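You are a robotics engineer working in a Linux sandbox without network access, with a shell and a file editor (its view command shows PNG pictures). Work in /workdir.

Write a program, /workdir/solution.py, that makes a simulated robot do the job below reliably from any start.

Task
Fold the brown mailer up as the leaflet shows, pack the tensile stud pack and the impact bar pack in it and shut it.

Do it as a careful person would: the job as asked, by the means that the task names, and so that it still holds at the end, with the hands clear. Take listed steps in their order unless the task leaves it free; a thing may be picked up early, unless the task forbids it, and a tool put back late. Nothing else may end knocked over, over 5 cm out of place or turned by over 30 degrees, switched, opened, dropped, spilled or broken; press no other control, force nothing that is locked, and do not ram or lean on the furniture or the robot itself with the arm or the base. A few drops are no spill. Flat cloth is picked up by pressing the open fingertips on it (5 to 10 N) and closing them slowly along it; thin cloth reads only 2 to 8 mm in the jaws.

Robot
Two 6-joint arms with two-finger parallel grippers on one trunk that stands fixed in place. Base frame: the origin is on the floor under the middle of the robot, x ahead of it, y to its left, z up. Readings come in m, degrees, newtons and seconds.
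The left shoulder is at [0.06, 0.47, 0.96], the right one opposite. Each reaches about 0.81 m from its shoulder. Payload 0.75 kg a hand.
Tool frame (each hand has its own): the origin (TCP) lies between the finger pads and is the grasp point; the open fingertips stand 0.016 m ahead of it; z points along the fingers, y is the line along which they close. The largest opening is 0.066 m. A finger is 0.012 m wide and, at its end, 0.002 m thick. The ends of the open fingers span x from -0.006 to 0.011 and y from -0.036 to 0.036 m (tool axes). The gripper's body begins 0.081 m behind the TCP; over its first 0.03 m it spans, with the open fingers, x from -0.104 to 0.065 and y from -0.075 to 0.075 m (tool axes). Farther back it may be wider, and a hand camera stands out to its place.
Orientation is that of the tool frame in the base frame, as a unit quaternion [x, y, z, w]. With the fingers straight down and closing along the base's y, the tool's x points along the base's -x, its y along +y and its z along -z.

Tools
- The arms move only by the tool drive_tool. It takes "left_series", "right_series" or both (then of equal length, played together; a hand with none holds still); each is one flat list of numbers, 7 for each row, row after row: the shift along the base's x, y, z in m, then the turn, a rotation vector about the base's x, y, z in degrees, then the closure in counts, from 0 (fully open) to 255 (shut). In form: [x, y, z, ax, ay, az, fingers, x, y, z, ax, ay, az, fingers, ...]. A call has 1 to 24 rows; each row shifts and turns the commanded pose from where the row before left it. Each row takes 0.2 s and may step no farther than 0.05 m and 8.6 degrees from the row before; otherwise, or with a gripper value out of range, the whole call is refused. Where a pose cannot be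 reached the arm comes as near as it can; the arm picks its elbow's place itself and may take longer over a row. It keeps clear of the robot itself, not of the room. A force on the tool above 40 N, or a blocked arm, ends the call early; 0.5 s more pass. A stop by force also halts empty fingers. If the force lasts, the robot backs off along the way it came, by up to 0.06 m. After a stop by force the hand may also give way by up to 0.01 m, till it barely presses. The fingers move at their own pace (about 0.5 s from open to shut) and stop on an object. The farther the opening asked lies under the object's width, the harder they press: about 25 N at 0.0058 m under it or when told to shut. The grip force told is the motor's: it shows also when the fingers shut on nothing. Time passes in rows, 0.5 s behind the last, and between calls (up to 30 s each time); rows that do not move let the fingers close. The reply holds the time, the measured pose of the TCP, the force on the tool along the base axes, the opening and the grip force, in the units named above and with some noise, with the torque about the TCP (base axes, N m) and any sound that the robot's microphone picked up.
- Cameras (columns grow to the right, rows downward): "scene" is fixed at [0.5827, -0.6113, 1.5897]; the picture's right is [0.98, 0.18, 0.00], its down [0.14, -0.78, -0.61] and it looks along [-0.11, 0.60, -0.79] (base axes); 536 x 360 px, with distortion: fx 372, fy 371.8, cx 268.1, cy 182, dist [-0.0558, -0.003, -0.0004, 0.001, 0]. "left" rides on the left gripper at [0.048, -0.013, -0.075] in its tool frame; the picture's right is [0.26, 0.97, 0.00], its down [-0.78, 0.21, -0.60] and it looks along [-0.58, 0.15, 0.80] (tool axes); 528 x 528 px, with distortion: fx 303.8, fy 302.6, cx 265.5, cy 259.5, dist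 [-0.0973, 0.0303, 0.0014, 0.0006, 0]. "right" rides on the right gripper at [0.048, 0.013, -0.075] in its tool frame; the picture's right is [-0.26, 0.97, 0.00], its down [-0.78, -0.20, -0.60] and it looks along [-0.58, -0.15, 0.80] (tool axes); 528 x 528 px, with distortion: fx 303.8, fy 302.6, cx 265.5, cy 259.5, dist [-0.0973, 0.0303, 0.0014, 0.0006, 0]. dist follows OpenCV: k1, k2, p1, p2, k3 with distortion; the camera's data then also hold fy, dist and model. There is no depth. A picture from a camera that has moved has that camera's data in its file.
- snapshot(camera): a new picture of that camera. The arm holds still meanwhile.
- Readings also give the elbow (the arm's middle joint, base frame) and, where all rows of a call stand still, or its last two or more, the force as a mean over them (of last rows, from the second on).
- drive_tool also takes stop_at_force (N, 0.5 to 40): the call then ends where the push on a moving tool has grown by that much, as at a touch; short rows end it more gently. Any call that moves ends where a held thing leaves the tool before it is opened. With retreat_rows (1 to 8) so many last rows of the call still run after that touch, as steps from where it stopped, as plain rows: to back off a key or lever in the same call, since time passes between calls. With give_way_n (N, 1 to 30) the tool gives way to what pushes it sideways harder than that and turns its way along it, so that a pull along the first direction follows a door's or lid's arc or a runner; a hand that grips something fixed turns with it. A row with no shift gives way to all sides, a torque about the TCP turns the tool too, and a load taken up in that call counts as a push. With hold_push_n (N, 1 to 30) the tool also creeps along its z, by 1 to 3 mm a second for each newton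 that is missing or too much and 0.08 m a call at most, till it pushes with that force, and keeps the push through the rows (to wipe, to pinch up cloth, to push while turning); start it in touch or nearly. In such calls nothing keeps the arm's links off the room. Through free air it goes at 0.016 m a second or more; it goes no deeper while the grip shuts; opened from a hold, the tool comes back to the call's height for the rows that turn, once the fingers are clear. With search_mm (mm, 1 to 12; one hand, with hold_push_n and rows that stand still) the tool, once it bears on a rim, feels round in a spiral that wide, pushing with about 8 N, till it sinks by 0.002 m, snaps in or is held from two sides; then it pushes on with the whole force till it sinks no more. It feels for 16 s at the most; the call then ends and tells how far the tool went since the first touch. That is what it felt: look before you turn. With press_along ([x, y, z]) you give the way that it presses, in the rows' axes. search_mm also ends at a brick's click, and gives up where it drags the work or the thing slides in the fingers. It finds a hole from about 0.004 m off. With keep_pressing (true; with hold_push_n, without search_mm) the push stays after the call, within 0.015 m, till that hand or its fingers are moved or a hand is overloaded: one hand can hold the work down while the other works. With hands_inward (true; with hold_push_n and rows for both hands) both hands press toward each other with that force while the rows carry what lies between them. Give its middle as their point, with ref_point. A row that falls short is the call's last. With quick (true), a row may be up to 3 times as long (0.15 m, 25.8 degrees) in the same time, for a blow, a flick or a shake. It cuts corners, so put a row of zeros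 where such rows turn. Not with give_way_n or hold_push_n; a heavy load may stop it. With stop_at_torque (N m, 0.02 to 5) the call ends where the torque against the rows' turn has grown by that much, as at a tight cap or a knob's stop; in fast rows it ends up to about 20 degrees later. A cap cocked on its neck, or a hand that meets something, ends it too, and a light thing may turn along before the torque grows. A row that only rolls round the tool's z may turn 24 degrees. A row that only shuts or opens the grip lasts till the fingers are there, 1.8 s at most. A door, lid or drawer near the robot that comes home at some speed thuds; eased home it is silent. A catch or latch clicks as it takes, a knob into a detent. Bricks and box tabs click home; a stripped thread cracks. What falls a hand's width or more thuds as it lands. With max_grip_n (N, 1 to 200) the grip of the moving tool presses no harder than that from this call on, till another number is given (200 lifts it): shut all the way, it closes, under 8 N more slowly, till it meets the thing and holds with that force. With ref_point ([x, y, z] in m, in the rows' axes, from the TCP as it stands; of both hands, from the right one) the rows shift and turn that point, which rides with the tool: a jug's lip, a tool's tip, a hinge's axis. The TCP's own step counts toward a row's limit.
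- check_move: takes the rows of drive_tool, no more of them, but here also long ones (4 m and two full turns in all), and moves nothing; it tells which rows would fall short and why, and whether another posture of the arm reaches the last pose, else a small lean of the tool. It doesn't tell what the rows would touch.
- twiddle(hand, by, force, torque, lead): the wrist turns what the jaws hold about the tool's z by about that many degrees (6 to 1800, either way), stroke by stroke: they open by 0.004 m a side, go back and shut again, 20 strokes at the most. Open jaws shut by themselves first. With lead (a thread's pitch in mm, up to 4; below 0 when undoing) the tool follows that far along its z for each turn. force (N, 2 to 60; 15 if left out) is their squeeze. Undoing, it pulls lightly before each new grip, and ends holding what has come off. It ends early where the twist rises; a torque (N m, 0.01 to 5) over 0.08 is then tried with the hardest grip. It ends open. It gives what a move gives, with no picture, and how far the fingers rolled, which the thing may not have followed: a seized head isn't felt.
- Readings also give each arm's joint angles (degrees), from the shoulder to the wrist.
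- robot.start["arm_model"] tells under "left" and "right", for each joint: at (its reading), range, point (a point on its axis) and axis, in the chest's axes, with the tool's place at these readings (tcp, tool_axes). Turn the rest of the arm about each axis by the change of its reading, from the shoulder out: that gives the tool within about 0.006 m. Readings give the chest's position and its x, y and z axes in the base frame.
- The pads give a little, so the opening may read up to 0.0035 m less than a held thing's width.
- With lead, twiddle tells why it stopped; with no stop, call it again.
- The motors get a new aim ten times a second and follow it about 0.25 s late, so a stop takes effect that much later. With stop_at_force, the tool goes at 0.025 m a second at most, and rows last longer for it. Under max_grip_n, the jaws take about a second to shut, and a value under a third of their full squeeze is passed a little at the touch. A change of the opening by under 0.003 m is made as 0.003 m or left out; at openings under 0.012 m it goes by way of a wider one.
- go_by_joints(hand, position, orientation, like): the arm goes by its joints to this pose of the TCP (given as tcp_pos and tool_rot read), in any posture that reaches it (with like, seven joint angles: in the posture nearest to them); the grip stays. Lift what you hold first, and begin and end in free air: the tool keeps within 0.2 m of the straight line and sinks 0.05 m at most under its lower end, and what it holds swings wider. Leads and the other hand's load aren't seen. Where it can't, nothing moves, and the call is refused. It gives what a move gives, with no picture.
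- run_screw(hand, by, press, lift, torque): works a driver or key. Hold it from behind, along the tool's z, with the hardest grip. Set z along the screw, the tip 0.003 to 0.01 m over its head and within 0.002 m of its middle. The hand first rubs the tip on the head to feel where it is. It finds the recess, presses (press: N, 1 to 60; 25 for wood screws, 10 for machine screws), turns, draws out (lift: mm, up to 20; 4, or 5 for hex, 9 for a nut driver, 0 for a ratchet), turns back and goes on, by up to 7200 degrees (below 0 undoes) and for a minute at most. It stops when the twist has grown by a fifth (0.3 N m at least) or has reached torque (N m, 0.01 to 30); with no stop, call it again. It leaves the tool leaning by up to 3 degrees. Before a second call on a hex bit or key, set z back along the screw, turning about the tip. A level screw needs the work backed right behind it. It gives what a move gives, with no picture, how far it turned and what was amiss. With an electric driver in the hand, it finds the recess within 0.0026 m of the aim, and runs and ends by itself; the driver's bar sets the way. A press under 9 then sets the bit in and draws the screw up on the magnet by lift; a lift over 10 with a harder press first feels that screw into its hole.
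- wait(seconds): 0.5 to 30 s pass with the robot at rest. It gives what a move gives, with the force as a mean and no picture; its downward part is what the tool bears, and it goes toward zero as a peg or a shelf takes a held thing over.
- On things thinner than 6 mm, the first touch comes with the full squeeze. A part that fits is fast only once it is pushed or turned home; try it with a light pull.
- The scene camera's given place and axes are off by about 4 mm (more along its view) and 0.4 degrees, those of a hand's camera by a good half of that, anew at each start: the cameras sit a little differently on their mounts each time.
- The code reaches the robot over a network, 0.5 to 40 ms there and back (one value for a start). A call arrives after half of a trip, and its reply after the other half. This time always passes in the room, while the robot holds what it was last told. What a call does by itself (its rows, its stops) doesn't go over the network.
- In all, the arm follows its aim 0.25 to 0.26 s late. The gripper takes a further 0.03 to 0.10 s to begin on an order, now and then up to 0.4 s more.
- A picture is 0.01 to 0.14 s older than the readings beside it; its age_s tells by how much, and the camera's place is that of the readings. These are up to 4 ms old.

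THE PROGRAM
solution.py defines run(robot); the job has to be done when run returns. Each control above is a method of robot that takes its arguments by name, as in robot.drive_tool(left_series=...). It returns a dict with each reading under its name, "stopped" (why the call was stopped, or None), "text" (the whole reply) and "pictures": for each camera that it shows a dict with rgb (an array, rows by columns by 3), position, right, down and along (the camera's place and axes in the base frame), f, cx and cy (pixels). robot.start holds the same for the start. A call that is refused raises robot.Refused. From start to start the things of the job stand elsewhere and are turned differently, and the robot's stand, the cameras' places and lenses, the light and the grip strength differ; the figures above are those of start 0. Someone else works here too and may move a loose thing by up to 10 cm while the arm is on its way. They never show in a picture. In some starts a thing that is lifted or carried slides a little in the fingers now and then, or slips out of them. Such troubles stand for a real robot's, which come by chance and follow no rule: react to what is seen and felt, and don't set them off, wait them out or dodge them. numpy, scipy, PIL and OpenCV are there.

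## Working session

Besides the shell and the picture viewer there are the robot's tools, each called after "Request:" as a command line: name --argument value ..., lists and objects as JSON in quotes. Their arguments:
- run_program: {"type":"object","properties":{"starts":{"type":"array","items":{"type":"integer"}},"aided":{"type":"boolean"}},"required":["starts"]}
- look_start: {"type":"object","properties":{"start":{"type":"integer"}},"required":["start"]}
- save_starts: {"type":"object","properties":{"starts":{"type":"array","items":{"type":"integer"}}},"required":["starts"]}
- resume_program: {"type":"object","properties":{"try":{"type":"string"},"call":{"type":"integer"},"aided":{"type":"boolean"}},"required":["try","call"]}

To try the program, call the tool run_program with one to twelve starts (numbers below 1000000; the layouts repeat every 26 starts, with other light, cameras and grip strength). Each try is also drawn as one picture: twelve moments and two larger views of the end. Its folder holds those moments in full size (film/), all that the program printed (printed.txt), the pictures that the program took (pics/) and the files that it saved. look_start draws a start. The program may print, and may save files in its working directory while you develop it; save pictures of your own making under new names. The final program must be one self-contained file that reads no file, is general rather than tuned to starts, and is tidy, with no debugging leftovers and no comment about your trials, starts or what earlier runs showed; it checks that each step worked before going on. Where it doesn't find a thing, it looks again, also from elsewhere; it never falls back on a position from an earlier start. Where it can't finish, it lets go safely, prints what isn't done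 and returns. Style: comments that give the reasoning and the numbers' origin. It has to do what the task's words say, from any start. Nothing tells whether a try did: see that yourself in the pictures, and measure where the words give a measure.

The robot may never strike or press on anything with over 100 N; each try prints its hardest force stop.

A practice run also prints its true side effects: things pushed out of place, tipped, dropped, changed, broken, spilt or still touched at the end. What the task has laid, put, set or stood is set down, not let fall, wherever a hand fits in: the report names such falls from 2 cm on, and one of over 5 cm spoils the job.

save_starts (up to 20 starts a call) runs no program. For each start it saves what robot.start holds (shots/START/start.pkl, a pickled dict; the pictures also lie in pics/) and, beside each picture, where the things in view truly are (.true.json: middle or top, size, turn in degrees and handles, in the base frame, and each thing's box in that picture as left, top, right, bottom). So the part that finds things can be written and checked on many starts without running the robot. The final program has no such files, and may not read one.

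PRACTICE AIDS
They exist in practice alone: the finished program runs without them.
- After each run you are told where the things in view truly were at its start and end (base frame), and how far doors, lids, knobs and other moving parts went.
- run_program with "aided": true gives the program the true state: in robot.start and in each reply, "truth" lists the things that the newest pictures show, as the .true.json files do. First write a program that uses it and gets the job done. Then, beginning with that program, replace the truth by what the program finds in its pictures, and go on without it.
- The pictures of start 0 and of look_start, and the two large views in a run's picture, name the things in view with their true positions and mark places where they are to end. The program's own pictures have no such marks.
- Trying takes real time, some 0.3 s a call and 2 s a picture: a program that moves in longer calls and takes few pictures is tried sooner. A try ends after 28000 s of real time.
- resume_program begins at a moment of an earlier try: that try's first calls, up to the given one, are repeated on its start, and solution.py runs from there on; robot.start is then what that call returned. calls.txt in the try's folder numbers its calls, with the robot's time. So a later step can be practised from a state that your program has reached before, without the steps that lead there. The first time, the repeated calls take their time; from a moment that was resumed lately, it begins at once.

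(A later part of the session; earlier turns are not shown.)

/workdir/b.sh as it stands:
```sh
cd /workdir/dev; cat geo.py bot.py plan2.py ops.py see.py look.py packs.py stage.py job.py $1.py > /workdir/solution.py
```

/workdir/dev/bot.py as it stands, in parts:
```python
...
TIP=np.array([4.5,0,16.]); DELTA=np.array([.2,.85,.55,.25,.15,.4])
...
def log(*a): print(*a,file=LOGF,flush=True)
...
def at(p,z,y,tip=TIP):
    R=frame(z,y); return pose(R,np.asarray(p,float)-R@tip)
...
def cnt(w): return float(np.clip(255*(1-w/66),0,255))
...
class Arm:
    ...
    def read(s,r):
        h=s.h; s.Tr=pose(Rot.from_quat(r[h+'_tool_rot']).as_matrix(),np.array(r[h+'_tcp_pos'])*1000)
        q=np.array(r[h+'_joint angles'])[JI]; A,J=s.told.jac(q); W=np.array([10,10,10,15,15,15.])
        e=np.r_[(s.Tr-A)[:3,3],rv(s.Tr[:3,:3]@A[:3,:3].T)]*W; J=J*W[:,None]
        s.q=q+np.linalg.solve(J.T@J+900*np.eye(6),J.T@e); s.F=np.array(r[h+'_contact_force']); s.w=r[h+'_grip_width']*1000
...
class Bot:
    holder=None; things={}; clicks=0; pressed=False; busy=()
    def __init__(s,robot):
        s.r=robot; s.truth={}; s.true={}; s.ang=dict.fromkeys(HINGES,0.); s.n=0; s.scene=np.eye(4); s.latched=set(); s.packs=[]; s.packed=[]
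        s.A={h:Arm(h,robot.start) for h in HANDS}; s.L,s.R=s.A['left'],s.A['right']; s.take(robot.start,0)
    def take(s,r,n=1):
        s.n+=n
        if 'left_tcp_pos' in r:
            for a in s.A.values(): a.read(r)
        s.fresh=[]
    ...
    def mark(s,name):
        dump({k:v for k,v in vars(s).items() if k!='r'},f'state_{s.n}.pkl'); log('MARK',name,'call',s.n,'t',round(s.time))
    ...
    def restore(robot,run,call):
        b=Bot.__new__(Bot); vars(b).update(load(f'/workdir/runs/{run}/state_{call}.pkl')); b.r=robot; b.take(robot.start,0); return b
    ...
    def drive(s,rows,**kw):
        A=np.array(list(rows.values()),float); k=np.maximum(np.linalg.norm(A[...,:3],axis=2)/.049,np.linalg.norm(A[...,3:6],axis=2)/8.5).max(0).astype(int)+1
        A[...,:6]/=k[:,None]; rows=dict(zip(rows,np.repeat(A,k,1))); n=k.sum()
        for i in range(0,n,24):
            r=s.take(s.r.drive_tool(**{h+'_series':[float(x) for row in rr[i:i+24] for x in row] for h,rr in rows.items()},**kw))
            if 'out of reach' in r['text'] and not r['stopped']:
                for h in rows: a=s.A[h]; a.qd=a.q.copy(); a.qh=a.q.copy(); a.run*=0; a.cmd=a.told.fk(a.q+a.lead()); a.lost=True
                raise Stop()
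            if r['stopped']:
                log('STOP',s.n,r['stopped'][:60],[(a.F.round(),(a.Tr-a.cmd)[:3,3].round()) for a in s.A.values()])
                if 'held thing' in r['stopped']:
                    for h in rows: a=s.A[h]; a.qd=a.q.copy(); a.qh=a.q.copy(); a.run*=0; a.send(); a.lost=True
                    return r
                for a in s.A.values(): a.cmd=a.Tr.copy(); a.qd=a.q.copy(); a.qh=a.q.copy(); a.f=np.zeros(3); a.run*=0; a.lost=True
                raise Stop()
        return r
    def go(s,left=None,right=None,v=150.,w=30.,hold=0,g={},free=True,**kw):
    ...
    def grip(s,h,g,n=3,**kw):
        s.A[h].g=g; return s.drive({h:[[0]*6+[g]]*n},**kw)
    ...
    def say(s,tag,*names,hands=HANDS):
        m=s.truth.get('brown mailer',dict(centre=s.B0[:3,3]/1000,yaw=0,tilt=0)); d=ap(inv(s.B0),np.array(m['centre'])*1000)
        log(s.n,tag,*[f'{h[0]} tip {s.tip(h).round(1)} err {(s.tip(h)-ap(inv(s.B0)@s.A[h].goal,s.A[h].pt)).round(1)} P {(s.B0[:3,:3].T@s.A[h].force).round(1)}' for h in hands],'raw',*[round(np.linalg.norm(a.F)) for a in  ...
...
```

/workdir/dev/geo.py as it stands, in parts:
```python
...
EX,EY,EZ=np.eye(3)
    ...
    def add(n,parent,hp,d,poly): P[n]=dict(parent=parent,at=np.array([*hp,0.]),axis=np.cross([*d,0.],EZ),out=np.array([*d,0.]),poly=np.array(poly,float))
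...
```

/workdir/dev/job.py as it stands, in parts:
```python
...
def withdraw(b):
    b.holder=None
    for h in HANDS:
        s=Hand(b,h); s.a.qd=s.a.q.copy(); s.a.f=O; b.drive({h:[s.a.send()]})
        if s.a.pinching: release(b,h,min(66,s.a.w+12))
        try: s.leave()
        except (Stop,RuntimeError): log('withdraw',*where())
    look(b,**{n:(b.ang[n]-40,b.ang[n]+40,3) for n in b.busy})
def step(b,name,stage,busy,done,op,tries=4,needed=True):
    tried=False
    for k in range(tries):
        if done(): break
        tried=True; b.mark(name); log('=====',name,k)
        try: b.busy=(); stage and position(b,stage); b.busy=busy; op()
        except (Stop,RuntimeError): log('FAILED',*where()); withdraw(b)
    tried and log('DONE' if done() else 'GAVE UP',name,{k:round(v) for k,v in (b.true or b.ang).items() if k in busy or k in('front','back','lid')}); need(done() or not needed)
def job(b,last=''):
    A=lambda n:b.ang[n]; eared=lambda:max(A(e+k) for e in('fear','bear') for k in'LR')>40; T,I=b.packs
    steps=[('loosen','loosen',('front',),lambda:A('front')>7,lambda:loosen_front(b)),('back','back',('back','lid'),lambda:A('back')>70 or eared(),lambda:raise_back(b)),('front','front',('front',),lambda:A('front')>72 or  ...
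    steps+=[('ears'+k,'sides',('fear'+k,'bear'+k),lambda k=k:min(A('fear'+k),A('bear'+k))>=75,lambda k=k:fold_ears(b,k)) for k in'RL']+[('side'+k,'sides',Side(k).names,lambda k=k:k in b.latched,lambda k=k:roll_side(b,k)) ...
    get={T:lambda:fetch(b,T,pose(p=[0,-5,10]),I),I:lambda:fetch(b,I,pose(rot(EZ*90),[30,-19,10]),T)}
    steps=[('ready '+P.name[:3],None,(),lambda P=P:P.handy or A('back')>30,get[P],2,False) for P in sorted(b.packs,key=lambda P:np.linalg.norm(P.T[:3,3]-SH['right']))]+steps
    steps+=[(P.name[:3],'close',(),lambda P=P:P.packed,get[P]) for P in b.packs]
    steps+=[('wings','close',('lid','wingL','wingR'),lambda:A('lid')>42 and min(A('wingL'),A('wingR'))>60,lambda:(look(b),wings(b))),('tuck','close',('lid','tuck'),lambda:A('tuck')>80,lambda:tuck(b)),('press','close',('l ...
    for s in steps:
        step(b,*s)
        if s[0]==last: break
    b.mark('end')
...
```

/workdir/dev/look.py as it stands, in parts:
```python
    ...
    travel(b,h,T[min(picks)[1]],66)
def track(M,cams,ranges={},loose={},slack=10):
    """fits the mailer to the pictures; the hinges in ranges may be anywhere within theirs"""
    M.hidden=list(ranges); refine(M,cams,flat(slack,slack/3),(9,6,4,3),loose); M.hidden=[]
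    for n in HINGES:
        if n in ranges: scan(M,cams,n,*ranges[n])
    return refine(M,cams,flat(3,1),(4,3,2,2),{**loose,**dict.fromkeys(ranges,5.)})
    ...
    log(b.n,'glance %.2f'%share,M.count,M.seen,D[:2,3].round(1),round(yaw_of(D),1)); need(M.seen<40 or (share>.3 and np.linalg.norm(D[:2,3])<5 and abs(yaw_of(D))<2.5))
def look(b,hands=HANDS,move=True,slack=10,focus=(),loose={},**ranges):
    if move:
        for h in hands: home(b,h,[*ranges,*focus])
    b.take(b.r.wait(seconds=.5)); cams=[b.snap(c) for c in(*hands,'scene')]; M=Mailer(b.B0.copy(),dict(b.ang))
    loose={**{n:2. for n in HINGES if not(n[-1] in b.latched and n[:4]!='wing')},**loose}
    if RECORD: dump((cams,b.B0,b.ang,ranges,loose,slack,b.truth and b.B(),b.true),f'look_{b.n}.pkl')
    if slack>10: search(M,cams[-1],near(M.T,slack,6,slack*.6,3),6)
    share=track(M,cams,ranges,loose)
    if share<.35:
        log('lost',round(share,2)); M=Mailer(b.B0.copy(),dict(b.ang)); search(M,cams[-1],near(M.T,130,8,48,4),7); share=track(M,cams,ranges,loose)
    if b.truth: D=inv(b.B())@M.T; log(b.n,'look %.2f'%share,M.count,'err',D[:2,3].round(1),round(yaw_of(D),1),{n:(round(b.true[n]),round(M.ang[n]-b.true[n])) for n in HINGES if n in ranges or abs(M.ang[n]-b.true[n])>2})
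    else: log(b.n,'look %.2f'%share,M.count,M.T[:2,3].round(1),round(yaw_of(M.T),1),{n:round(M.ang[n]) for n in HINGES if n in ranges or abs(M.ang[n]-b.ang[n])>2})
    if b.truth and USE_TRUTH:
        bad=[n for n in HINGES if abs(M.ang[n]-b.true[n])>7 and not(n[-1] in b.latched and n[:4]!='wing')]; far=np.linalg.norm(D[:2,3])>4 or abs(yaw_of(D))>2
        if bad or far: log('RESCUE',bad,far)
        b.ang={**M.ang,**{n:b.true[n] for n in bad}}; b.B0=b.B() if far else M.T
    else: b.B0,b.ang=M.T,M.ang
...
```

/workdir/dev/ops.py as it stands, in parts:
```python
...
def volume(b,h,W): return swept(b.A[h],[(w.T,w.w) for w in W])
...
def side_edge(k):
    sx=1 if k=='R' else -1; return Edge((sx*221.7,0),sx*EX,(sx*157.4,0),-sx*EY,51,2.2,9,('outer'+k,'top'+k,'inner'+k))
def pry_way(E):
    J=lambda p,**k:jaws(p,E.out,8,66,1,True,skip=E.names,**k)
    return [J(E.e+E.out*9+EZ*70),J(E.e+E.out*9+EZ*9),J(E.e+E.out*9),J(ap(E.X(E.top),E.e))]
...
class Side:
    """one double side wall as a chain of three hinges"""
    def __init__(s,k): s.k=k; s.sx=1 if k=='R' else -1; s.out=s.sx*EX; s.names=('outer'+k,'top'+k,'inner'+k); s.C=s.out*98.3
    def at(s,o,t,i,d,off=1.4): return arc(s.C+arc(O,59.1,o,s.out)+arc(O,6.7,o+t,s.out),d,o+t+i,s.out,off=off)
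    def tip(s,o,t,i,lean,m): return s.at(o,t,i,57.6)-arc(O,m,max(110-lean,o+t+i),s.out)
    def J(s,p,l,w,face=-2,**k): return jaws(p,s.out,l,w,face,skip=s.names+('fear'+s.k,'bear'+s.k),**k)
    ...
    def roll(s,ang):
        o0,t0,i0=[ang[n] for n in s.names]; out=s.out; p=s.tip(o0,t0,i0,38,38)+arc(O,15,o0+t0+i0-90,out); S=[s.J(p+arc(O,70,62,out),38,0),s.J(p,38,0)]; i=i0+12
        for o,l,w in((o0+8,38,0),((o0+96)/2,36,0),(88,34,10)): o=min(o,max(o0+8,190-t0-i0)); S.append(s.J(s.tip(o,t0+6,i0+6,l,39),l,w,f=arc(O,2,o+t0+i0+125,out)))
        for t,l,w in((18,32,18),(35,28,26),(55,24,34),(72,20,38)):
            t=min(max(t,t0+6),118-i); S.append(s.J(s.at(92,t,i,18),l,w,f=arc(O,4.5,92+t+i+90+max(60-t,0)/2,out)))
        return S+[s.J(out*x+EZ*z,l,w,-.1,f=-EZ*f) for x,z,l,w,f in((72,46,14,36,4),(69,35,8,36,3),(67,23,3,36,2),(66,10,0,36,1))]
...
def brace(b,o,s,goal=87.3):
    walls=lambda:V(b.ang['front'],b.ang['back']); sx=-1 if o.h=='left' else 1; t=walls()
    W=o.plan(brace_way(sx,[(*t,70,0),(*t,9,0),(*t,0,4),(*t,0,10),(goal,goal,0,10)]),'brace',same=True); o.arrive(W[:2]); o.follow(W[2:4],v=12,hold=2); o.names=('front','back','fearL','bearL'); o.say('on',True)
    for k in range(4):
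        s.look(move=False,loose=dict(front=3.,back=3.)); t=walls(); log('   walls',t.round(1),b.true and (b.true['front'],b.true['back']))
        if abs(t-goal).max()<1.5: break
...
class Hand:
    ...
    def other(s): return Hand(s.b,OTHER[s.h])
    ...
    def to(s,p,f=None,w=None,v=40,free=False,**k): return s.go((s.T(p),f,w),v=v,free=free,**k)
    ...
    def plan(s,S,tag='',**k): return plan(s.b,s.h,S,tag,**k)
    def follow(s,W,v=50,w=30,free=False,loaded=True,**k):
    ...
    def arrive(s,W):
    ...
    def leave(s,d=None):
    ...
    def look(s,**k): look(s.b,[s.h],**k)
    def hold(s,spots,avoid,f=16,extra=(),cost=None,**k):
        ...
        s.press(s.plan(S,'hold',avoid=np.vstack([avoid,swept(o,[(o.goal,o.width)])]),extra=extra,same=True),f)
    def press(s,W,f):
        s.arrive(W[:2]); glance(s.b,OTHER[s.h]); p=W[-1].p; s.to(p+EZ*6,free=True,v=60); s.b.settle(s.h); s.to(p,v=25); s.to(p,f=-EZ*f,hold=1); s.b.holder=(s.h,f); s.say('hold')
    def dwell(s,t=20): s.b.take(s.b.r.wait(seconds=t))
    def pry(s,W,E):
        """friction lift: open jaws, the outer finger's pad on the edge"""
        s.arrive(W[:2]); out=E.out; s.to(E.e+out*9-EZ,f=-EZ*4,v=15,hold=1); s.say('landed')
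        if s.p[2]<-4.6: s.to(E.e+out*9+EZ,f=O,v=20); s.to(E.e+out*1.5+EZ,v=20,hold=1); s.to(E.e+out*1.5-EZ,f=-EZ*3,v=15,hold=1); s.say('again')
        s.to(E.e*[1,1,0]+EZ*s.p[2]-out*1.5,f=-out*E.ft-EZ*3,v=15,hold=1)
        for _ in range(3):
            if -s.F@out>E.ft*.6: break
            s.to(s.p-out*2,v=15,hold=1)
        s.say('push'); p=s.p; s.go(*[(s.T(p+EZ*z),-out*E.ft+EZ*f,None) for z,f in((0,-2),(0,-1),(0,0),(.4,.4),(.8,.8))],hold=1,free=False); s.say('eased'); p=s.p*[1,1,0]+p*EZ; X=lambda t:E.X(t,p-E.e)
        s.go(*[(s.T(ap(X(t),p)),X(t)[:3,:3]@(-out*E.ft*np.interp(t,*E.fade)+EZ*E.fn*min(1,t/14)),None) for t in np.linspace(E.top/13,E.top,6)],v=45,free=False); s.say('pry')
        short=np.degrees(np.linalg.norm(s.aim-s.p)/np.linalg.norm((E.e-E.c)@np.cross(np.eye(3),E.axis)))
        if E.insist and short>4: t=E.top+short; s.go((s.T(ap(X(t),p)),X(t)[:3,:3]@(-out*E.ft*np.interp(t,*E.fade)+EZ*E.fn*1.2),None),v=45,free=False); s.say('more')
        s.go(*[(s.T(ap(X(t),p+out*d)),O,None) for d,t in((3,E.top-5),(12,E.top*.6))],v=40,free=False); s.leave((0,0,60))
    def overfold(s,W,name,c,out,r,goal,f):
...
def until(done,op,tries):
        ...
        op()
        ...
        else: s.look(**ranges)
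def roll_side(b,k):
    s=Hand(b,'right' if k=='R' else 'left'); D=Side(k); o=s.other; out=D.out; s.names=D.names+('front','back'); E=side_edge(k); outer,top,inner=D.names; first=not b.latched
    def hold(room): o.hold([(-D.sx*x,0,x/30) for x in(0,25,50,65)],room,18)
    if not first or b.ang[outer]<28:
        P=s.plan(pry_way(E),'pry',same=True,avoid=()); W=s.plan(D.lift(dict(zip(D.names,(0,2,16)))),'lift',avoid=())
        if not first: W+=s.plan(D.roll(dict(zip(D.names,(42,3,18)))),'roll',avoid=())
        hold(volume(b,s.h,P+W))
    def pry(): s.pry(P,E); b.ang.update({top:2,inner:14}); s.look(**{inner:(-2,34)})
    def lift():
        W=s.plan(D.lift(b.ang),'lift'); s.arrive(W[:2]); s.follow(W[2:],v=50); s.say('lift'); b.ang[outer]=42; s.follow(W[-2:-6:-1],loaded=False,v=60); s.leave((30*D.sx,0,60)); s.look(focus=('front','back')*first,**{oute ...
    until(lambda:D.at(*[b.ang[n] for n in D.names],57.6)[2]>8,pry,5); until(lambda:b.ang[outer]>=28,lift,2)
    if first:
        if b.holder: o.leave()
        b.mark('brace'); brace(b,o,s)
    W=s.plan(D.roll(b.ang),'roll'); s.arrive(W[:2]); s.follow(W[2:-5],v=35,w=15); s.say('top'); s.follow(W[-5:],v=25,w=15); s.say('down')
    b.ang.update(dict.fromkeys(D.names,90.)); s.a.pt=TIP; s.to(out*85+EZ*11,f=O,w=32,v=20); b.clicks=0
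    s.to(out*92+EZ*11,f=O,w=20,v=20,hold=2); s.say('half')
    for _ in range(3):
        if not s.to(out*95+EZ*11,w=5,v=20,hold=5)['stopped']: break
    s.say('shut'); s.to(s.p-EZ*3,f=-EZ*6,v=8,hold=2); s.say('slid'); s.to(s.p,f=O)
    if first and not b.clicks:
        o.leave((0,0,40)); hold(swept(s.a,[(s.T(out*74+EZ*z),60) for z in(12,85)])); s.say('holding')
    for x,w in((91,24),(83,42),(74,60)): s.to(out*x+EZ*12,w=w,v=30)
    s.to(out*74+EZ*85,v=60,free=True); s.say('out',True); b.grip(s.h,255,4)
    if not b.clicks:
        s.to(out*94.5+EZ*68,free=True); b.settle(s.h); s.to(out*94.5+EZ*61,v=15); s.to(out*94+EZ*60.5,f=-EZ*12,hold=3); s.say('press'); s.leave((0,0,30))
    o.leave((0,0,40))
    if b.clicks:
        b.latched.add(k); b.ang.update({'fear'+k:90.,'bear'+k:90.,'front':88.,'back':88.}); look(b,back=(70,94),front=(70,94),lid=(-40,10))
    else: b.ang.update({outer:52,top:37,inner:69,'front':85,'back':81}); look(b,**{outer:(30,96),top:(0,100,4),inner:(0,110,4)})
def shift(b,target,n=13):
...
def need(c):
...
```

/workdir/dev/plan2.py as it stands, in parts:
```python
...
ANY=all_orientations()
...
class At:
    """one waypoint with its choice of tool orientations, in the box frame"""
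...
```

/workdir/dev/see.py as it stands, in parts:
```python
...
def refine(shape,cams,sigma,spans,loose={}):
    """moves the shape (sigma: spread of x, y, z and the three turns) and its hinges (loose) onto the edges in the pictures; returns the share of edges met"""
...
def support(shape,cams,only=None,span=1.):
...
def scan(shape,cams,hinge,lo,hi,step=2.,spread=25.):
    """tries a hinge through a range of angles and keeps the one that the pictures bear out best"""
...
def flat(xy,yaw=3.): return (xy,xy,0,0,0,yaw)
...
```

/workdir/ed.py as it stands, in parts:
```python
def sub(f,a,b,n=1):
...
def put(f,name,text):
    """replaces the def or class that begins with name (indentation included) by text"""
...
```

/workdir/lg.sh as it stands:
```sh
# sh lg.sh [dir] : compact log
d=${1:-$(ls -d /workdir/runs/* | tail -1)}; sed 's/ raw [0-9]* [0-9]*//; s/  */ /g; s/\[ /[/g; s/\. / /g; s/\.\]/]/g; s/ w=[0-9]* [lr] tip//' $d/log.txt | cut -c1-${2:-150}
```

```bash
cd /workdir; cat ed.py; cat > /tmp/p.py <<'EOF'
exec(open('/workdir/ed.py').read())
put('ops.py','def roll_side(','''def roll_side(b,k):
    s=Hand(b,'right' if k=='R' else 'left'); D=Side(k); o=s.other; out=D.out; s.names=D.names+('front','back'); E=side_edge(k); outer,top,inner=D.names; first=not b.latched
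    if not first or b.ang[outer]<28:
        P=s.plan(pry_way(E),'pry',same=True,avoid=()); W=s.plan(D.lift(dict(zip(D.names,(0,2,16)))),'lift',avoid=())
        if not first: W+=s.plan(D.roll(dict(zip(D.names,(42,3,18)))),'roll',avoid=())
        o.hold([(-D.sx*x,0,x/30) for x in(0,25,50,65)],volume(b,s.h,P+W),18)
    def pry(): s.pry(P,E); b.ang.update({top:2,inner:14}); s.look(**{inner:(-2,34)})
    def lift():
        W=s.plan(D.lift(b.ang),'lift'); s.arrive(W[:2]); s.follow(W[2:],v=50); s.say('lift'); b.ang[outer]=42; s.follow(W[-2:-6:-1],loaded=False,v=60); s.leave((30*D.sx,0,60)); s.look(focus=('front','back')*first,**{outer:(0,60),inner:(0,40)})
    until(lambda:D.at(*[b.ang[n] for n in D.names],57.6)[2]>8,pry,5); until(lambda:b.ang[outer]>=28,lift,2)
    if first:
        if b.holder: o.leave()
        brace(b,o,s)
    W=s.plan(D.roll(b.ang),'roll'); s.arrive(W[:2]); s.follow(W[2:-5],v=35,w=15); s.say('top'); s.follow(W[-5:],v=25,w=15); s.say('down')
    b.ang.update(D.rolled); s.a.pt=TIP; s.to(out*85+EZ*11,f=O,w=32,v=20); o.leave((0,0,40)); squeeze_side(b,s,D)
def squeeze_side(b,s,D):
    b.drive({s.h:[[0]*6+[cnt(w)] for w in(26,20,14,5,5,5)]}); s.say('shut'); b.grip(s.h,cnt(38),4); s.leave((0,0,75)); look(b,slack=18,either=(D.rolled,D.sprung),back=(70,94),front=(70,94))
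def latch_side(b,k):
    s=Hand(b,'right' if k=='R' else 'left'); D=Side(k); s.names=D.names+('front','back'); heard=lambda:b.clicks>=2*len(b.latched)+2
    if b.ang[D.names[0]]<80: roll_side(b,k)
    else: s.arrive(s.plan([D.J(D.out*95+EZ*z,0,38,0.) for z in(95,60,12)],'squeeze',same=True)); squeeze_side(b,s,D)
    need(b.ang[D.names[0]]>80)
    for y,f in((0,12),(-30,15),(30,15)):
        if heard(): break
        R=ANY[ANY[:,2,2]<-.85]; p=D.out*94+EY*y+EZ*60.5; W=s.plan([At(p,R,n=-EZ,back=z,cost=(1+R[:,2,2])*60+R[:,1,0]**2*2,touch=NAMES[1:]*(z==0)) for z in(45,8,0)],'strip',same=True)
        s.arrive(W[:2]); s.follow(W[2:],v=15); s.to(W[2].p,f=-EZ*f,hold=3); s.say('press'); s.leave((0,0,30))
    b.presses+=1
    if heard() or b.presses>2: b.latched.add(k); b.clicks=2*len(b.latched); b.presses=0; b.ang.update({'fear'+k:90.,'bear'+k:90.})
    look(b,either=(D.rolled,)+(D.sprung,)*(k not in b.latched),back=(70,94),front=(70,94),lid=(-40,10))
''')
sub('ops.py',"s.C=s.out*98.3\n","s.C=s.out*98.3; s.rolled=dict(zip(s.names,(90.,81.,99.))); s.sprung=dict(zip(s.names,(52.,37.,69.)))\n")
sub('job.py',"lambda k=k:roll_side(b,k)","lambda k=k:latch_side(b,k)")
sub('bot.py',"clicks=0; pressed=False","clicks=presses=0; ease=1.; pressed=False")
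sub('bot.py',"a.f=np.zeros(3); a.run*=0; a.lost=True\n","a.f=np.zeros(3); a.run*=0; a.lost=True\n                s.ease=max(.7,s.ease*.87)\n")
sub('job.py',"    tried=False\n","    tried=False; b.ease=1.\n")
sub('ops.py',"s.arrive(W[:2]); out=E.out; s.to(E.e+out*9-EZ","E=copy.copy(E); E.ft*=s.b.ease; s.arrive(W[:2]); out=E.out; s.to(E.e+out*9-EZ")
sub('ops.py',"    def press(s,W,f):\n        s.arrive","    def press(s,W,f):\n        f*=s.b.ease**.5; s.arrive")
sub('ops.py',"for d,t in((3,E.top-5),(12,E.top*.6))],v=40,","for d,t in((3,E.top-5),(12,E.top*.6))],v=25,")
put('look.py','def track(','''def track(M,cams,ranges={},loose={},slack=10,either=()):
    """fits the mailer to the pictures; the hinges in ranges may be anywhere within theirs"""
    M.hidden=[n for n in ranges if not either]+[n for e in either for n in e]; refine(M,cams,flat(slack,slack/3),(9,6,4,3),loose); M.hidden=[]
    def borne_out(e): M.ang.update(e); return support(M,cams,next(iter(e)),2.5)
    if either: S=[borne_out(e) for e in either]; log('   either',np.round(S)); M.ang.update(either[np.argmax(S)])
    if either and np.argmax(S): ranges={**ranges,**{n:(t-24,t+24) for n,t in either[np.argmax(S)].items()}}
    for n in HINGES:
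        if n in ranges: scan(M,cams,n,*ranges[n])
    return refine(M,cams,flat(3,1),(4,3,2,2),{**loose,**dict.fromkeys(ranges,5.)})
''')
sub('look.py',"focus=(),loose={},**ranges):","focus=(),loose={},either=(),**ranges):")
sub('look.py',"    share=track(M,cams,ranges,loose)\n","    share=track(M,cams,ranges,loose,either=either)\n")
sub('look.py',"7); share=track(M,cams,ranges,loose)","7); share=track(M,cams,ranges,loose,either=either)")
sub('look.py',"if n in ranges or abs(M.ang[n]-b.true[n])>2}","if n in ranges or abs(M.ang[n]-b.true[n])>3}")
EOF
python3 /tmp/p.py; grep -n "def jaws" -A4 dev/ops.py; sh b.sh e56; python3 -c "import solution"
```

```text
def sub(f,a,b,n=1):
    s=open('/workdir/dev/'+f).read(); assert s.count(a)>=1,(f,a); open('/workdir/dev/'+f,'w').write(s.replace(a,b) if n==0 else s.replace(a,b,n))
def put(f,name,text):
    """replaces the def or class that begins with name (indentation included) by text"""
    L=open('/workdir/dev/'+f).read().split('\n'); i=[k for k,l in enumerate(L) if l.startswith(name)]; assert len(i)==1,(f,name,i); i=i[0]; ind=len(name)-len(name.lstrip()); j=i+1
    while j<len(L) and L[j].strip() and len(L[j])-len(L[j].lstrip())>ind: j+=1
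    open('/workdir/dev/'+f,'w').write('\n'.join(L[:i]+(text.strip('\n').split('\n') if text else [])+L[j:]))
8:def jaws(p,out,lean,w,face=.5,low=False,**k):
9-    """jaws along out; face>0: the outer finger's pad, face<0: the inner finger's back"""
10-    R=[tilted(out,lean,d,f) for d,f in SIDES]; y=[f*np.sign(face)*(w/2+abs(face)) for d,f in SIDES]
11-    return At(p,R,w,[low_corner(r,v) if low else (4.5,v,16) for r,v in zip(R,y)],cost=SIDECOST,**k)
12-def volume(b,h,W): return swept(b.A[h],[(w.T,w.w) for w in W])
```

```bash
cd /workdir; cat > /tmp/p.py <<'EOF'
exec(open('/workdir/ed.py').read())
sub('job.py',"    look(b,**{n:(b.ang[n]-40,b.ang[n]+40,3) for n in b.busy})","""    D=b.busy and b.busy[0][:5]=='outer' and Side(b.busy[0][-1])
    if D and b.ang[b.busy[0]]>80: look(b,slack=18,either=(D.rolled,D.sprung))
    else: look(b,slack=18,**{n:(b.ang[n]-40,b.ang[n]+40,3) for n in b.busy})""")
EOF
python3 /tmp/p.py; cat > dev/e56.py <<'EOF'
def main(robot):
    b=Bot.restore(robot,'092_start38',403); job(b)
EOF
sh b.sh e56; python3 -c "import solution"
```

```text
(no output)
```

Request:
resume_program --try "092_start38" --call 403 --aided true

```text
start 38: the program ran to its end; ended at 1017 s after 158 calls; force stops 0; side effects: none; picture: runs/094_start38/film.png
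truly, at the start (base frame, m): brown mailer middle [0.276, 0.062, 0.741], turned -38.0 degrees; tensile stud pack middle [0.641, -0.17, 0.756], turned -107.0 degrees; brown mailer inside top [0.278, 0.066, 0.743], turned -38.0 degrees; impact bar pack middle [0.549, -0.141, 0.756], turned -107.0 degrees; brown mailer right front ear middle [0.318, -0.083, 0.741], turned to -0.0 degrees (shut 90.0, open 0.0); brown mailer right inner wall middle [0.429, -0.056, 0.741], turned to 0.0 degrees (shut 90.0, open 0.0); brown mailer back wall middle [0.332, 0.135, 0.741], turned to -0.0 degrees (shut 90.0, open 0.0); brown mailer right wall top middle [0.403, -0.036, 0.741], turned to 0.0 degrees (shut 90.0, open 0.0); brown mailer left outer wall middle [0.175, 0.141, 0.741], turned to 0.0 degrees (shut 90.0, open 0.0); brown mailer left back ear middle [0.234, 0.208, 0.741], turned to 0.0 degrees (shut 90.0, open 0.0); brown mailer front wall middle [0.221, -0.009, 0.741], turned to 0.0 degrees (shut 90.0, open 0.0); brown mailer right outer wall middle [0.377, -0.016, 0.741], turned to 0.0 degrees (shut 90.0, open 0.0); brown mailer left wall top middle [0.149, 0.161, 0.741], turned to 0.0 degrees (shut 90.0, open 0.0); dispatch board middle [0.595, -0.155, 0.744], turned -107.0 degrees; brown mailer left front ear middle [0.124, 0.066, 0.741], turned to -0.0 degrees (shut 90.0, open 0.0); brown mailer lid middle [0.386, 0.205, 0.741], turned to -0.0 degrees (shut 90.0, open 0.0)
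truly, at the end (base frame, m): brown mailer middle [0.355, 0.057, 0.793], turned -88.0 degrees; tensile stud pack middle [0.606, -0.214, 0.756], turned -122.0 degrees; impact bar pack middle [0.55, -0.141, 0.756], turned -107.0 degrees; brown mailer right front ear middle [0.364, -0.038, 0.842], turned to 88.2 degrees (shut 90.0, open 0.0); brown mailer front wall middle [0.344, 0.057, 0.863], turned to 82.3 degrees (shut 90.0, open 0.0); brown mailer right inner wall middle [0.412, -0.057, 0.827], turned to 55.6 degrees (shut 90.0, open 0.0); brown mailer right outer wall middle [0.377, -0.062, 0.804], turned to 44.2 degrees (shut 90.0, open 0.0); brown mailer right wall top middle [0.398, -0.082, 0.817], turned to 47.8 degrees (shut 90.0, open 0.0); brown mailer right back ear middle [0.414, -0.038, 0.774], turned to 85.4 degrees (shut 90.0, open 0.0); brown mailer left front ear middle [0.357, 0.149, 0.843], turned to 95.7 degrees (shut 90.0, open 0.0); brown mailer back wall middle [0.418, 0.06, 0.748], turned to 69.5 degrees (shut 90.0, open 0.0); brown mailer left back ear middle [0.407, 0.154, 0.775], turned to 91.4 degrees (shut 90.0, open 0.0); brown mailer left outer wall middle [0.351, 0.185, 0.794], turned to 1.0 degrees (shut 90.0, open 0.0); brown mailer left inner wall middle [0.35, 0.25, 0.795], turned to 0.1 degrees (shut 90.0, open 0.0); brown mailer right lid wing middle [0.512, -0.046, 0.751], turned to 0.8 degrees (shut 90.0, open 0.0); brown mailer left wall top middle [0.351, 0.218, 0.794], turned to 0.3 degrees (shut 90.0, open 0.0)
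truly, parts that move: brown mailer right front ear turns from 90 (shut) to 0 (open) degrees: -0 at the start, -0 to 90.9 on the way, 88.2 at the end; brown mailer right inner wall turns from 90 (shut) to 0 (open) degrees: 0 at the start, 0 to 110.2 on the way, 55.6 at the end; brown mailer back wall turns from 90 (shut) to 0 (open) degrees: -0 at the start, -0 to 89.7 on the way, 69.5 at the end; brown mailer right wall top turns from 90 (shut) to 0 (open) degrees: 0 at the start, -0.1 to 98.3 on the way, 47.8 at the end; brown mailer left outer wall turns from 90 (shut) to 0 (open) degrees: 0 at the start, 0 to 1.6 on the way, 1 at the end; brown mailer left back ear turns from 90 (shut) to 0 (open) degrees: 0 at the start, 0 to 93.6 on the way, 91.4 at the end; brown mailer front wall turns from 90 (shut) to 0 (open) degrees: 0 at the start, 0 to 88.6 on the way, 82.3 at the end; brown mailer right outer wall turns from 90 (shut) to 0 (open) degrees: 0 at the start, 0 to 90.4 on the way, 44.2 at the end
```

```bash
cd /workdir; sh lg.sh runs/094_start38 190 | grep -vE 'off aim|glance' | tail -n +17 | head -70
```

```text
450 look 0.91 434 err [1.5 -0.8] -0.6 {}
 walls [75.4 64.7] (76.2, 65.9)
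452 braced [-96.2 0.8 52.8] err [-0.7 1.6 1.3] P [3.2 1.5 -11.9] box [-2 1 -0] -85.0 0 front=85.9 back=87.4 fearL=97.5 bearL=90.5
455 look 0.91 377 err [1.2 -0.9] -0.7 {'fearR': (91, -4)}
 walls [84.9 85.3] (85.9, 87.4)
457 braced [-95.4 0.6 50.8] err [-0.3 1.3 0.9] P [2.2 1.2 -9.9] box [-1 1 -0] -85.0 0 front=88.4 back=89.5 fearL=98.1 bearL=91.2
460 look 0.92 399 err [1.1 -1.1] -0.8 {'fearR': (91, -5)}
 walls [86.6 87.5] (88.4, 89.5)
plan roll right 32 {'wrist': 9, 'body': 5}
464 top [73.7 0.5 64.4] err [1.1 0.5 0.1] P [-2.7 1.8 -10.1] box [-2 1 -0] -85.0 0 outerR=90.4 topR=57.9 innerR=39.2 front=88.4? back=89.6
465 down [64.5 0.8 12.6] err [-1.5 0.8 2.6] P [2.9 -2.2 -0.6] box [-2 1 -0] -85.0 0 outerR=88.8 topR=98.3 innerR=54.6 front=88.5 back=89.7
468 shut [83.3 1.3 15.7] err [-1.7 1.3 4.7] P [2.6 -2.3 1.7] box [-14 2 2] -85.0 0 outerR=89.9 topR=71.5 innerR=108.6 front=84.5 back=87.3
 either [128 6]
476 look 0.87 551 err [2.8 -0.3] -0.6 {'front': (84, -1), 'back': (87, -2), 'fearR': (90, -4), 'topR': (70, 11), 'innerR': (109, -9)}
plan strip right 3 {}
483 press [92.6 -0.4 63.5] err [-1.4 -0.4 2.3] P [-1.3 1.3 -13.4] box [-4 1 -0] -85.0 0 outerR=89.9 topR=69.9 innerR=108.5 front=84.5 back=83.3
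plan strip right 1 {}
488 press [93.5 -29.7 63 ] err [-0.5 0.3 2.5] P [0.9 -0.7 -15.6] box [-4 1 -0] -85.0 0 outerR=89.8 topR=70.0 innerR=108.3 front=84.5 back=83.3
plan strip right 12 {}
497 press [91.8 30.8 63.3] err [-2.2 0.8 2.2] P [-0.4 0.4 -13.6] box [-4 2 -0] -85.0 0 outerR=89.8 topR=70.0 innerR=108.2 front=84.5 back=83.3
 either [130 24]
504 look 0.89 485 err [2.1 -0.5] -1.0 {'front': (84, -1), 'back': (83, -2), 'lid': (-16, 3), 'fearR': (90, -3), 'topR': (70, 11), 'innerR': (108, -9)}
MARK sideR call 504 t 928
===== sideR 1
plan squeeze right 0 {}
510 shut [96.9 0.7 12.2] err [1.9 0.7 0.2] P [1.1 -1.4 1.5] box [-0 1 1] -84.0 0 outerR=89.9 topR=69.9 innerR=110.2 front=84.5 back=83.2
 either [-28 -30]
lost 0.2
 either [-36 -8]
518 look 0.13 92 err [13 31.1] 24.0 {'front': (82, -11), 'back': (70, 5), 'outerR': (44, -9), 'topR': (48, -14), 'innerR': (56, -8)}
FAILED line 1162, in <lambda> line 635, in latch_side line 683, in need
lost 0.23
528 look 0.14 104 err [-8.5 -15.9] 3.9 {'front': (82, -11), 'back': (70, 5), 'outerR': (44, -27), 'topR': (48, -45), 'innerR': (56, -45)}
MARK sideR call 528 t 962
===== sideR 2
position sides [(365, 55, -86)]
move left 45 {'plate': 1} [365 55] -86
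lost 0.18
545 look 0.16 93 err [-144 -12.7] 11.6 {'front': (82, -12), 'back': (70, 7), 'outerR': (44, -25), 'topR': (48, -45), 'innerR': (56, -45)}
MARK sideR call 545 t 993
===== sideR 3
position sides [(365, 65, -86)]
move left 38 {'plate': 4} [365 65] -86
lost 0.13
561 look 0.16 109 err [-15.2 90.6] 1.3 {'front': (82, -11), 'back': (70, 9), 'lid': (-16, 4), 'outerR': (44, -25), 'topR': (48, -45), 'innerR': (56, -45)}
GAVE UP sideR {'innerR': 56, 'back': 70, 'topR': 48, 'front': 82, 'outerR': 44, 'lid': -16}
STOPPED line 1176, in main line 1168, in job line 1158, in step line 683, in need
```

View /workdir/runs/094_start38/film.png

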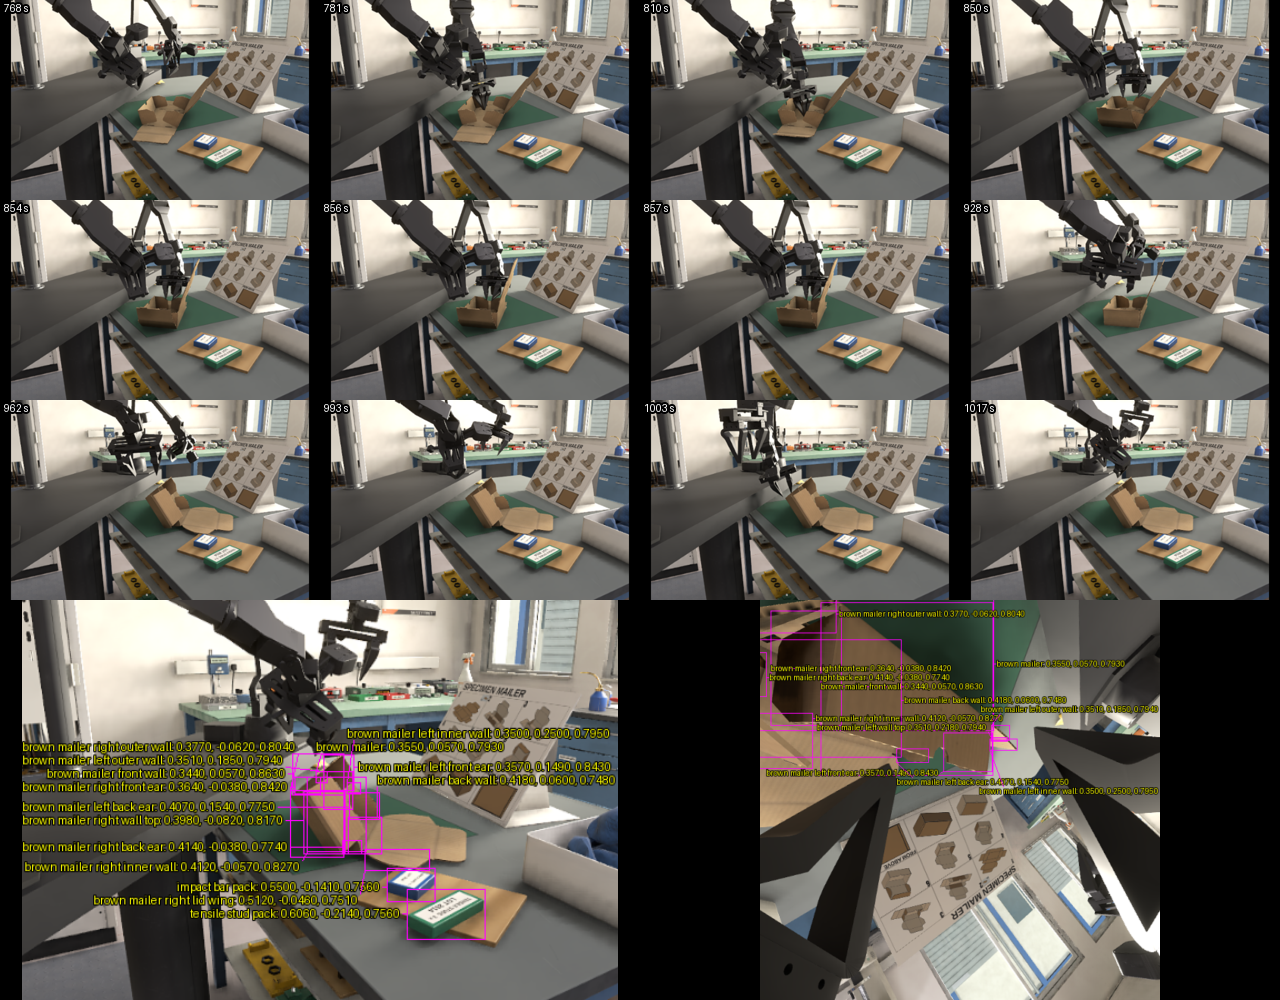

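```bash
cd /workdir; cat > /tmp/p.py <<'EOF'
exec(open('/workdir/ed.py').read())
sub('ops.py',"o.leave((0,0,40)); squeeze_side(b,s,D)","b.mark('squeeze'); squeeze_side(b,s,D)")
put('ops.py','def squeeze_side(','''def squeeze_side(b,s,D):
    o=s.other; b.holder=None; o.to(o.p+EZ*3,f=O,v=20); s.say('hover')
    b.drive({s.h:[[0]*6+[cnt(w)] for w in(26,20,14,5,5,5)]}); s.say('shut'); b.grip(s.h,255,5,max_grip_n=5); s.say('light')
    s.to(s.aim*[1,1,0]+EZ*6,f=-EZ*6,v=8,hold=2); s.say('slid'); s.to(s.aim,f=O); b.grip(s.h,cnt(13),3,max_grip_n=200); s.say('loose'); b.grip(s.h,cnt(44),3); s.say('open')
    s.leave((0,0,75)); o.leave((0,0,40)); look(b,slack=18,either=(D.rolled,D.sprung),back=(70,94),front=(70,94))
''')
sub('ops.py',"""    else: s.arrive(s.plan([D.J(D.out*95+EZ*z,0,38,0.) for z in(95,60,12)],'squeeze',same=True)); squeeze_side(b,s,D)""",
"""    else:
        W=s.plan([D.J(D.out*95+EZ*z,0,38,0.) for z in(95,60,13)],'squeeze',same=True,avoid=()); s.other.hold([(-D.sx*x,0,x/30) for x in(0,25,50,65)],volume(b,s.h,W),6); s.arrive(W); squeeze_side(b,s,D)""")
EOF
python3 /tmp/p.py; cat > dev/e56.py <<'EOF'
def main(robot):
    b=Bot.restore(robot,'092_start38',403); job(b,'sideL')
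EOF
sh b.sh e56; python3 -c "import solution"
```

```text
(no output)
```

Request:
resume_program --try "092_start38" --call 403 --aided true

```text
start 38: the program ran to its end; ended at 1028 s after 156 calls; force stops 0; side effects: none; picture: runs/095_start38/film.png
truly, at the start (base frame, m): brown mailer middle [0.276, 0.062, 0.741], turned -38.0 degrees; tensile stud pack middle [0.641, -0.17, 0.756], turned -107.0 degrees; brown mailer inside top [0.278, 0.066, 0.743], turned -38.0 degrees; impact bar pack middle [0.549, -0.141, 0.756], turned -107.0 degrees; brown mailer right front ear middle [0.318, -0.083, 0.741], turned to -0.0 degrees (shut 90.0, open 0.0); brown mailer right inner wall middle [0.429, -0.056, 0.741], turned to 0.0 degrees (shut 90.0, open 0.0); brown mailer back wall middle [0.332, 0.135, 0.741], turned to -0.0 degrees (shut 90.0, open 0.0); brown mailer right wall top middle [0.403, -0.036, 0.741], turned to 0.0 degrees (shut 90.0, open 0.0); brown mailer left outer wall middle [0.175, 0.141, 0.741], turned to 0.0 degrees (shut 90.0, open 0.0); brown mailer left back ear middle [0.234, 0.208, 0.741], turned to 0.0 degrees (shut 90.0, open 0.0); brown mailer front wall middle [0.221, -0.009, 0.741], turned to 0.0 degrees (shut 90.0, open 0.0); brown mailer right outer wall middle [0.377, -0.016, 0.741], turned to 0.0 degrees (shut 90.0, open 0.0); brown mailer left wall top middle [0.149, 0.161, 0.741], turned to 0.0 degrees (shut 90.0, open 0.0); dispatch board middle [0.595, -0.155, 0.744], turned -107.0 degrees; brown mailer left front ear middle [0.124, 0.066, 0.741], turned to -0.0 degrees (shut 90.0, open 0.0); brown mailer lid middle [0.386, 0.205, 0.741], turned to -0.0 degrees (shut 90.0, open 0.0)
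truly, at the end (base frame, m): brown mailer middle [0.365, 0.057, 0.741], turned -85.0 degrees; tensile stud pack middle [0.606, -0.214, 0.756], turned -122.0 degrees; brown mailer inside top [0.369, 0.057, 0.743], turned -85.0 degrees; impact bar pack middle [0.55, -0.141, 0.756], turned -107.0 degrees; brown mailer right lid wing middle [0.454, -0.045, 0.859], turned to 0.6 degrees (shut 90.0, open 0.0); brown mailer left lid wing middle [0.435, 0.172, 0.859], turned to -0.9 degrees (shut 90.0, open 0.0); brown mailer right wall top middle [0.374, -0.038, 0.801], turned to 87.7 degrees (shut 90.0, open 0.0); brown mailer tuck flap middle [0.468, 0.066, 0.94], turned to -0.3 degrees (shut 90.0, open 0.0); brown mailer right outer wall middle [0.374, -0.042, 0.771], turned to 89.5 degrees (shut 90.0, open 0.0); brown mailer right back ear middle [0.408, -0.035, 0.77], turned to 89.5 degrees (shut 90.0, open 0.0); brown mailer left wall top middle [0.357, 0.151, 0.801], turned to 81.5 degrees (shut 90.0, open 0.0); brown mailer right inner wall middle [0.374, -0.035, 0.772], turned to 91.6 degrees (shut 90.0, open 0.0); brown mailer right front ear middle [0.34, -0.041, 0.77], turned to 89.5 degrees (shut 90.0, open 0.0); brown mailer lid middle [0.444, 0.064, 0.858], turned to -15.3 degrees (shut 90.0, open 0.0); brown mailer left outer wall middle [0.357, 0.155, 0.771], turned to 89.6 degrees (shut 90.0, open 0.0); brown mailer left inner wall middle [0.357, 0.148, 0.772], turned to 97.7 degrees (shut 90.0, open 0.0)
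truly, parts that move: brown mailer right front ear turns from 90 (shut) to 0 (open) degrees: -0 at the start, -0 to 90.9 on the way, 89.5 at the end; brown mailer right inner wall turns from 90 (shut) to 0 (open) degrees: 0 at the start, -0.1 to 109.4 on the way, 91.6 at the end; brown mailer back wall turns from 90 (shut) to 0 (open) degrees: -0 at the start, -0 to 89.2 on the way, 89.2 at the end; brown mailer right wall top turns from 90 (shut) to 0 (open) degrees: 0 at the start, -0.1 to 98.3 on the way, 87.7 at the end; brown mailer left outer wall turns from 90 (shut) to 0 (open) degrees: 0 at the start, 0 to 90.5 on the way, 89.6 at the end; brown mailer left back ear turns from 90 (shut) to 0 (open) degrees: 0 at the start, 0 to 93.7 on the way, 89.5 at the end; brown mailer front wall turns from 90 (shut) to 0 (open) degrees: 0 at the start, 0 to 89.4 on the way, 89.3 at the end; brown mailer right outer wall turns from 90 (shut) to 0 (open) degrees: 0 at the start, 0 to 90.4 on the way, 89.5 at the end
```

```bash
cd /workdir; sh lg.sh "" 190 | grep -vE 'off aim|glance|^plan' | tail -n +16 | sed 's/ err [^P]*P / P /; s/outer/o/; s/inner/i/' | head -80
```

```text
 walls [84.6 85 ] (86.5, 86.5)
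454 braced [-94.5 -0.4 50.9] P [-2.5 -2 -9.7] box [-2 -0 -0] -85.0 0 front=89.1 back=88.6 fearL=97.0 bearL=91.1
457 look 0.93 395 err [1.4 -0.5] -0.5 {'fearR': (91, -4)}
 walls [87.5 86.5] (89.1, 88.6)
461 top [73 -1.6 65.5] P [-2.1 2 -9.6] box [-1 2 -0] -85.0 0 oR=90.4 topR=52.6 iR=40.8 front=89.2 back=88.7?
462 down [64.6 -0.6 14.1] P [2.5 -1.8 2 ] box [-1 1 -0] -85.0 0 oR=88.8 topR=98.3 iR=52.5 front=89.2 back=88.8
MARK squeeze call 463 t 870
464 hover [84.2 -0.3 13.4] P [2.1 -1.9 5.8] box [-2 1 -0] -84.0 0 oR=88.9 topR=98.2 iR=57.8 front=88.8 back=88.7
465 shut [84.2 0.8 16.1] P [1.5 -1.5 2.7] box [-13 1 1] -84.0 0 oR=89.9 topR=70.7 iR=109.4 front=86.7 back=83.3
466 light [84.3 0.5 16.1] P [1.6 -1.5 2.8] box [-13 1 1] -84.0 0 oR=89.9 topR=70.7 iR=109.4 front=86.7 back=83.3
467 slid [84.9 0.1 14.6] P [-0 -0 -6.6] box [-12 0 1] -84.0 0 oR=89.9 topR=71.4 iR=108.8 front=86.7 back=83.3
469 loose [84.6 -0.5 6.9] P [3.7 -3.1 5.9] box [-12 1 -0] -85.0 0 oR=89.8 topR=72.8 iR=106.2 front=86.0 back=83.4
470 open [85.1 -0.8 6.6] P [2.9 -2.5 5.2] box [-12 1 -0] -85.0 0 oR=89.7 topR=73.9 iR=105.1 front=86.0 back=83.4
 either [130 4]
478 look 0.88 491 err [2.4 -0.4] 0.1 {'front': (86, -1), 'back': (83, -2), 'topR': (74, 7), 'iR': (105, -6)}
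 ODD 483 ['heard: click, click']
483 press [92.8 0.4 61.5] P [-0 0 -12.9] box [-2 0 -0] -84.0 0 oR=90.1 topR=86.2 iR=93.1 front=87.9 back=87.7
 either [141]
490 look 0.92 545 err [2.6 -0.3] -0.1 {'front': (88, -1), 'back': (88, -2), 'lid': (-15, 2), 'topR': (88, -7), 'iR': (92, 7)}
DONE sideR {'iR': 92, 'back': 88, 'topR': 88, 'front': 88, 'oR': 90, 'lid': -15}
MARK sideL call 490 t 906
===== sideL 0
500 hold [24.3 -0 3.7] P [1.5 -1.1 -15.5] box [-3 0 -0] -85.0 0
504 landed [-231.4 -2.1 -0.5] P [1.1 1.6 -8.7] box [-3 0 -0] -85.0 0 oL=0.3 topL=-0.0 iL=-0.0 front=87.9 back=87.8
505 push [-221.8 -1.1 -0.3] P [10.2 0.7 -3.2] box [-3 0 -0] -85.0 0 oL=0.3 topL=-0.1 iL=-0.1 front=87.9 back=87.8
506 eased [-221.8 -1.1 1 ] P [8.9 -0.3 2.1] box [-3 0 -0] -85.0 0 oL=1.0 topL=-0.1 iL=-0.1 front=87.9 back=87.8
507 pry [-196 -1.1 50.6] P [3.4 -1.2 -0.8] box [-3 0 -0] -85.0 0 oL=1.4 topL=22.4 iL=33.8 front=87.9 back=87.8
514 look 0.87 319 err [3.4 -0.1] 0.1 {'topL': (6, -4), 'iL': (12, 3), 'topR': (88, -7), 'innerR': (92, 7)}
519 lift [-77.8 -0.8 93.2] P [-0.3 -0.4 -2.1] box [-2 0 -0] -85.0 0 oL=90.3 topL=15.0 iL=22.2 front=88.0 back=87.8
525 look 0.95 362 err [4 -0.6] -0.1 {'oL': (42, 0), 'topL': (8, -5), 'iL': (14, 6), 'topR': (88, -7), 'innerR': (92, 7)}
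529 top [-73.2 -0.3 62.3] P [1.5 1.1 -9.5] box [-4 1 -0] -85.0 0 oL=90.5 topL=68.2 iL=29.6 front=88.0 back=87.8
530 down [-66.7 -0.1 10.4] P [1.9 1.2 -0 ] box [-4 1 -0] -85.0 0 oL=89.2 topL=98.3 iL=55.6 front=88.1 back=87.8
MARK squeeze call 531 t 986
532 hover [-86.4 -0.3 10.4] P [1.9 1.1 2.1] box [-4 1 1] -85.0 0 oL=89.0 topL=98.1 iL=59.4 front=88.1 back=87.9
533 shut [-86.7 0.2 12.6] P [3.2 1.9 0.1] box [6 2 1] -85.0 0 oL=89.9 topL=72.5 iL=107.7 front=87.9 back=87.7
534 light [-86.9 0.1 12.7] P [3.1 1.8 0.3] box [6 1 1] -85.0 0 oL=89.9 topL=72.5 iL=107.7 front=87.9 back=87.7
535 slid [-85.7 0.4 11.4] P [4.2 3.1 -10.2] box [7 1 1] -85.0 0 oL=90.0 topL=73.4 iL=106.8 front=87.9 back=87.7
537 loose [-86.4 0.3 11.4] P [5.2 3.9 -6.5] box [7 1 -0] -85.0 0 oL=89.7 topL=76.1 iL=103.0 front=87.9 back=87.7
538 open [-85.4 0.6 11.3] P [3.6 2.7 -4.6] box [7 1 -0] -85.0 0 oL=89.7 topL=76.1 iL=103.0 front=87.9 back=87.7
 either [89 4]
547 look 0.88 547 err [2.4 -0.3] -0.3 {'front': (88, 0), 'back': (88, -2), 'fearL': (90, 5), 'topL': (76, 4), 'iL': (103, -4), 'topR': (88, -7), 'innerR': (92, 7)}
 ODD 552 ['heard: click, click']
552 press [-92.8 0.9 62.6] P [-1.1 -0.8 -11.8] box [-2 1 -0] -85.0 0 oL=89.7 topL=81.5 iL=97.8 front=89.2 back=89.1
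 either [85]
559 look 0.90 560 err [3.1 -0.1] -0.5 {'front': (89, -1), 'back': (89, -2), 'lid': (-15, 2), 'topR': (88, -7), 'iR': (92, 7)}
DONE sideL {'back': 89, 'oL': 90, 'front': 89, 'topL': 82, 'lid': -15, 'iL': 98}
MARK end call 559 t 1028
```

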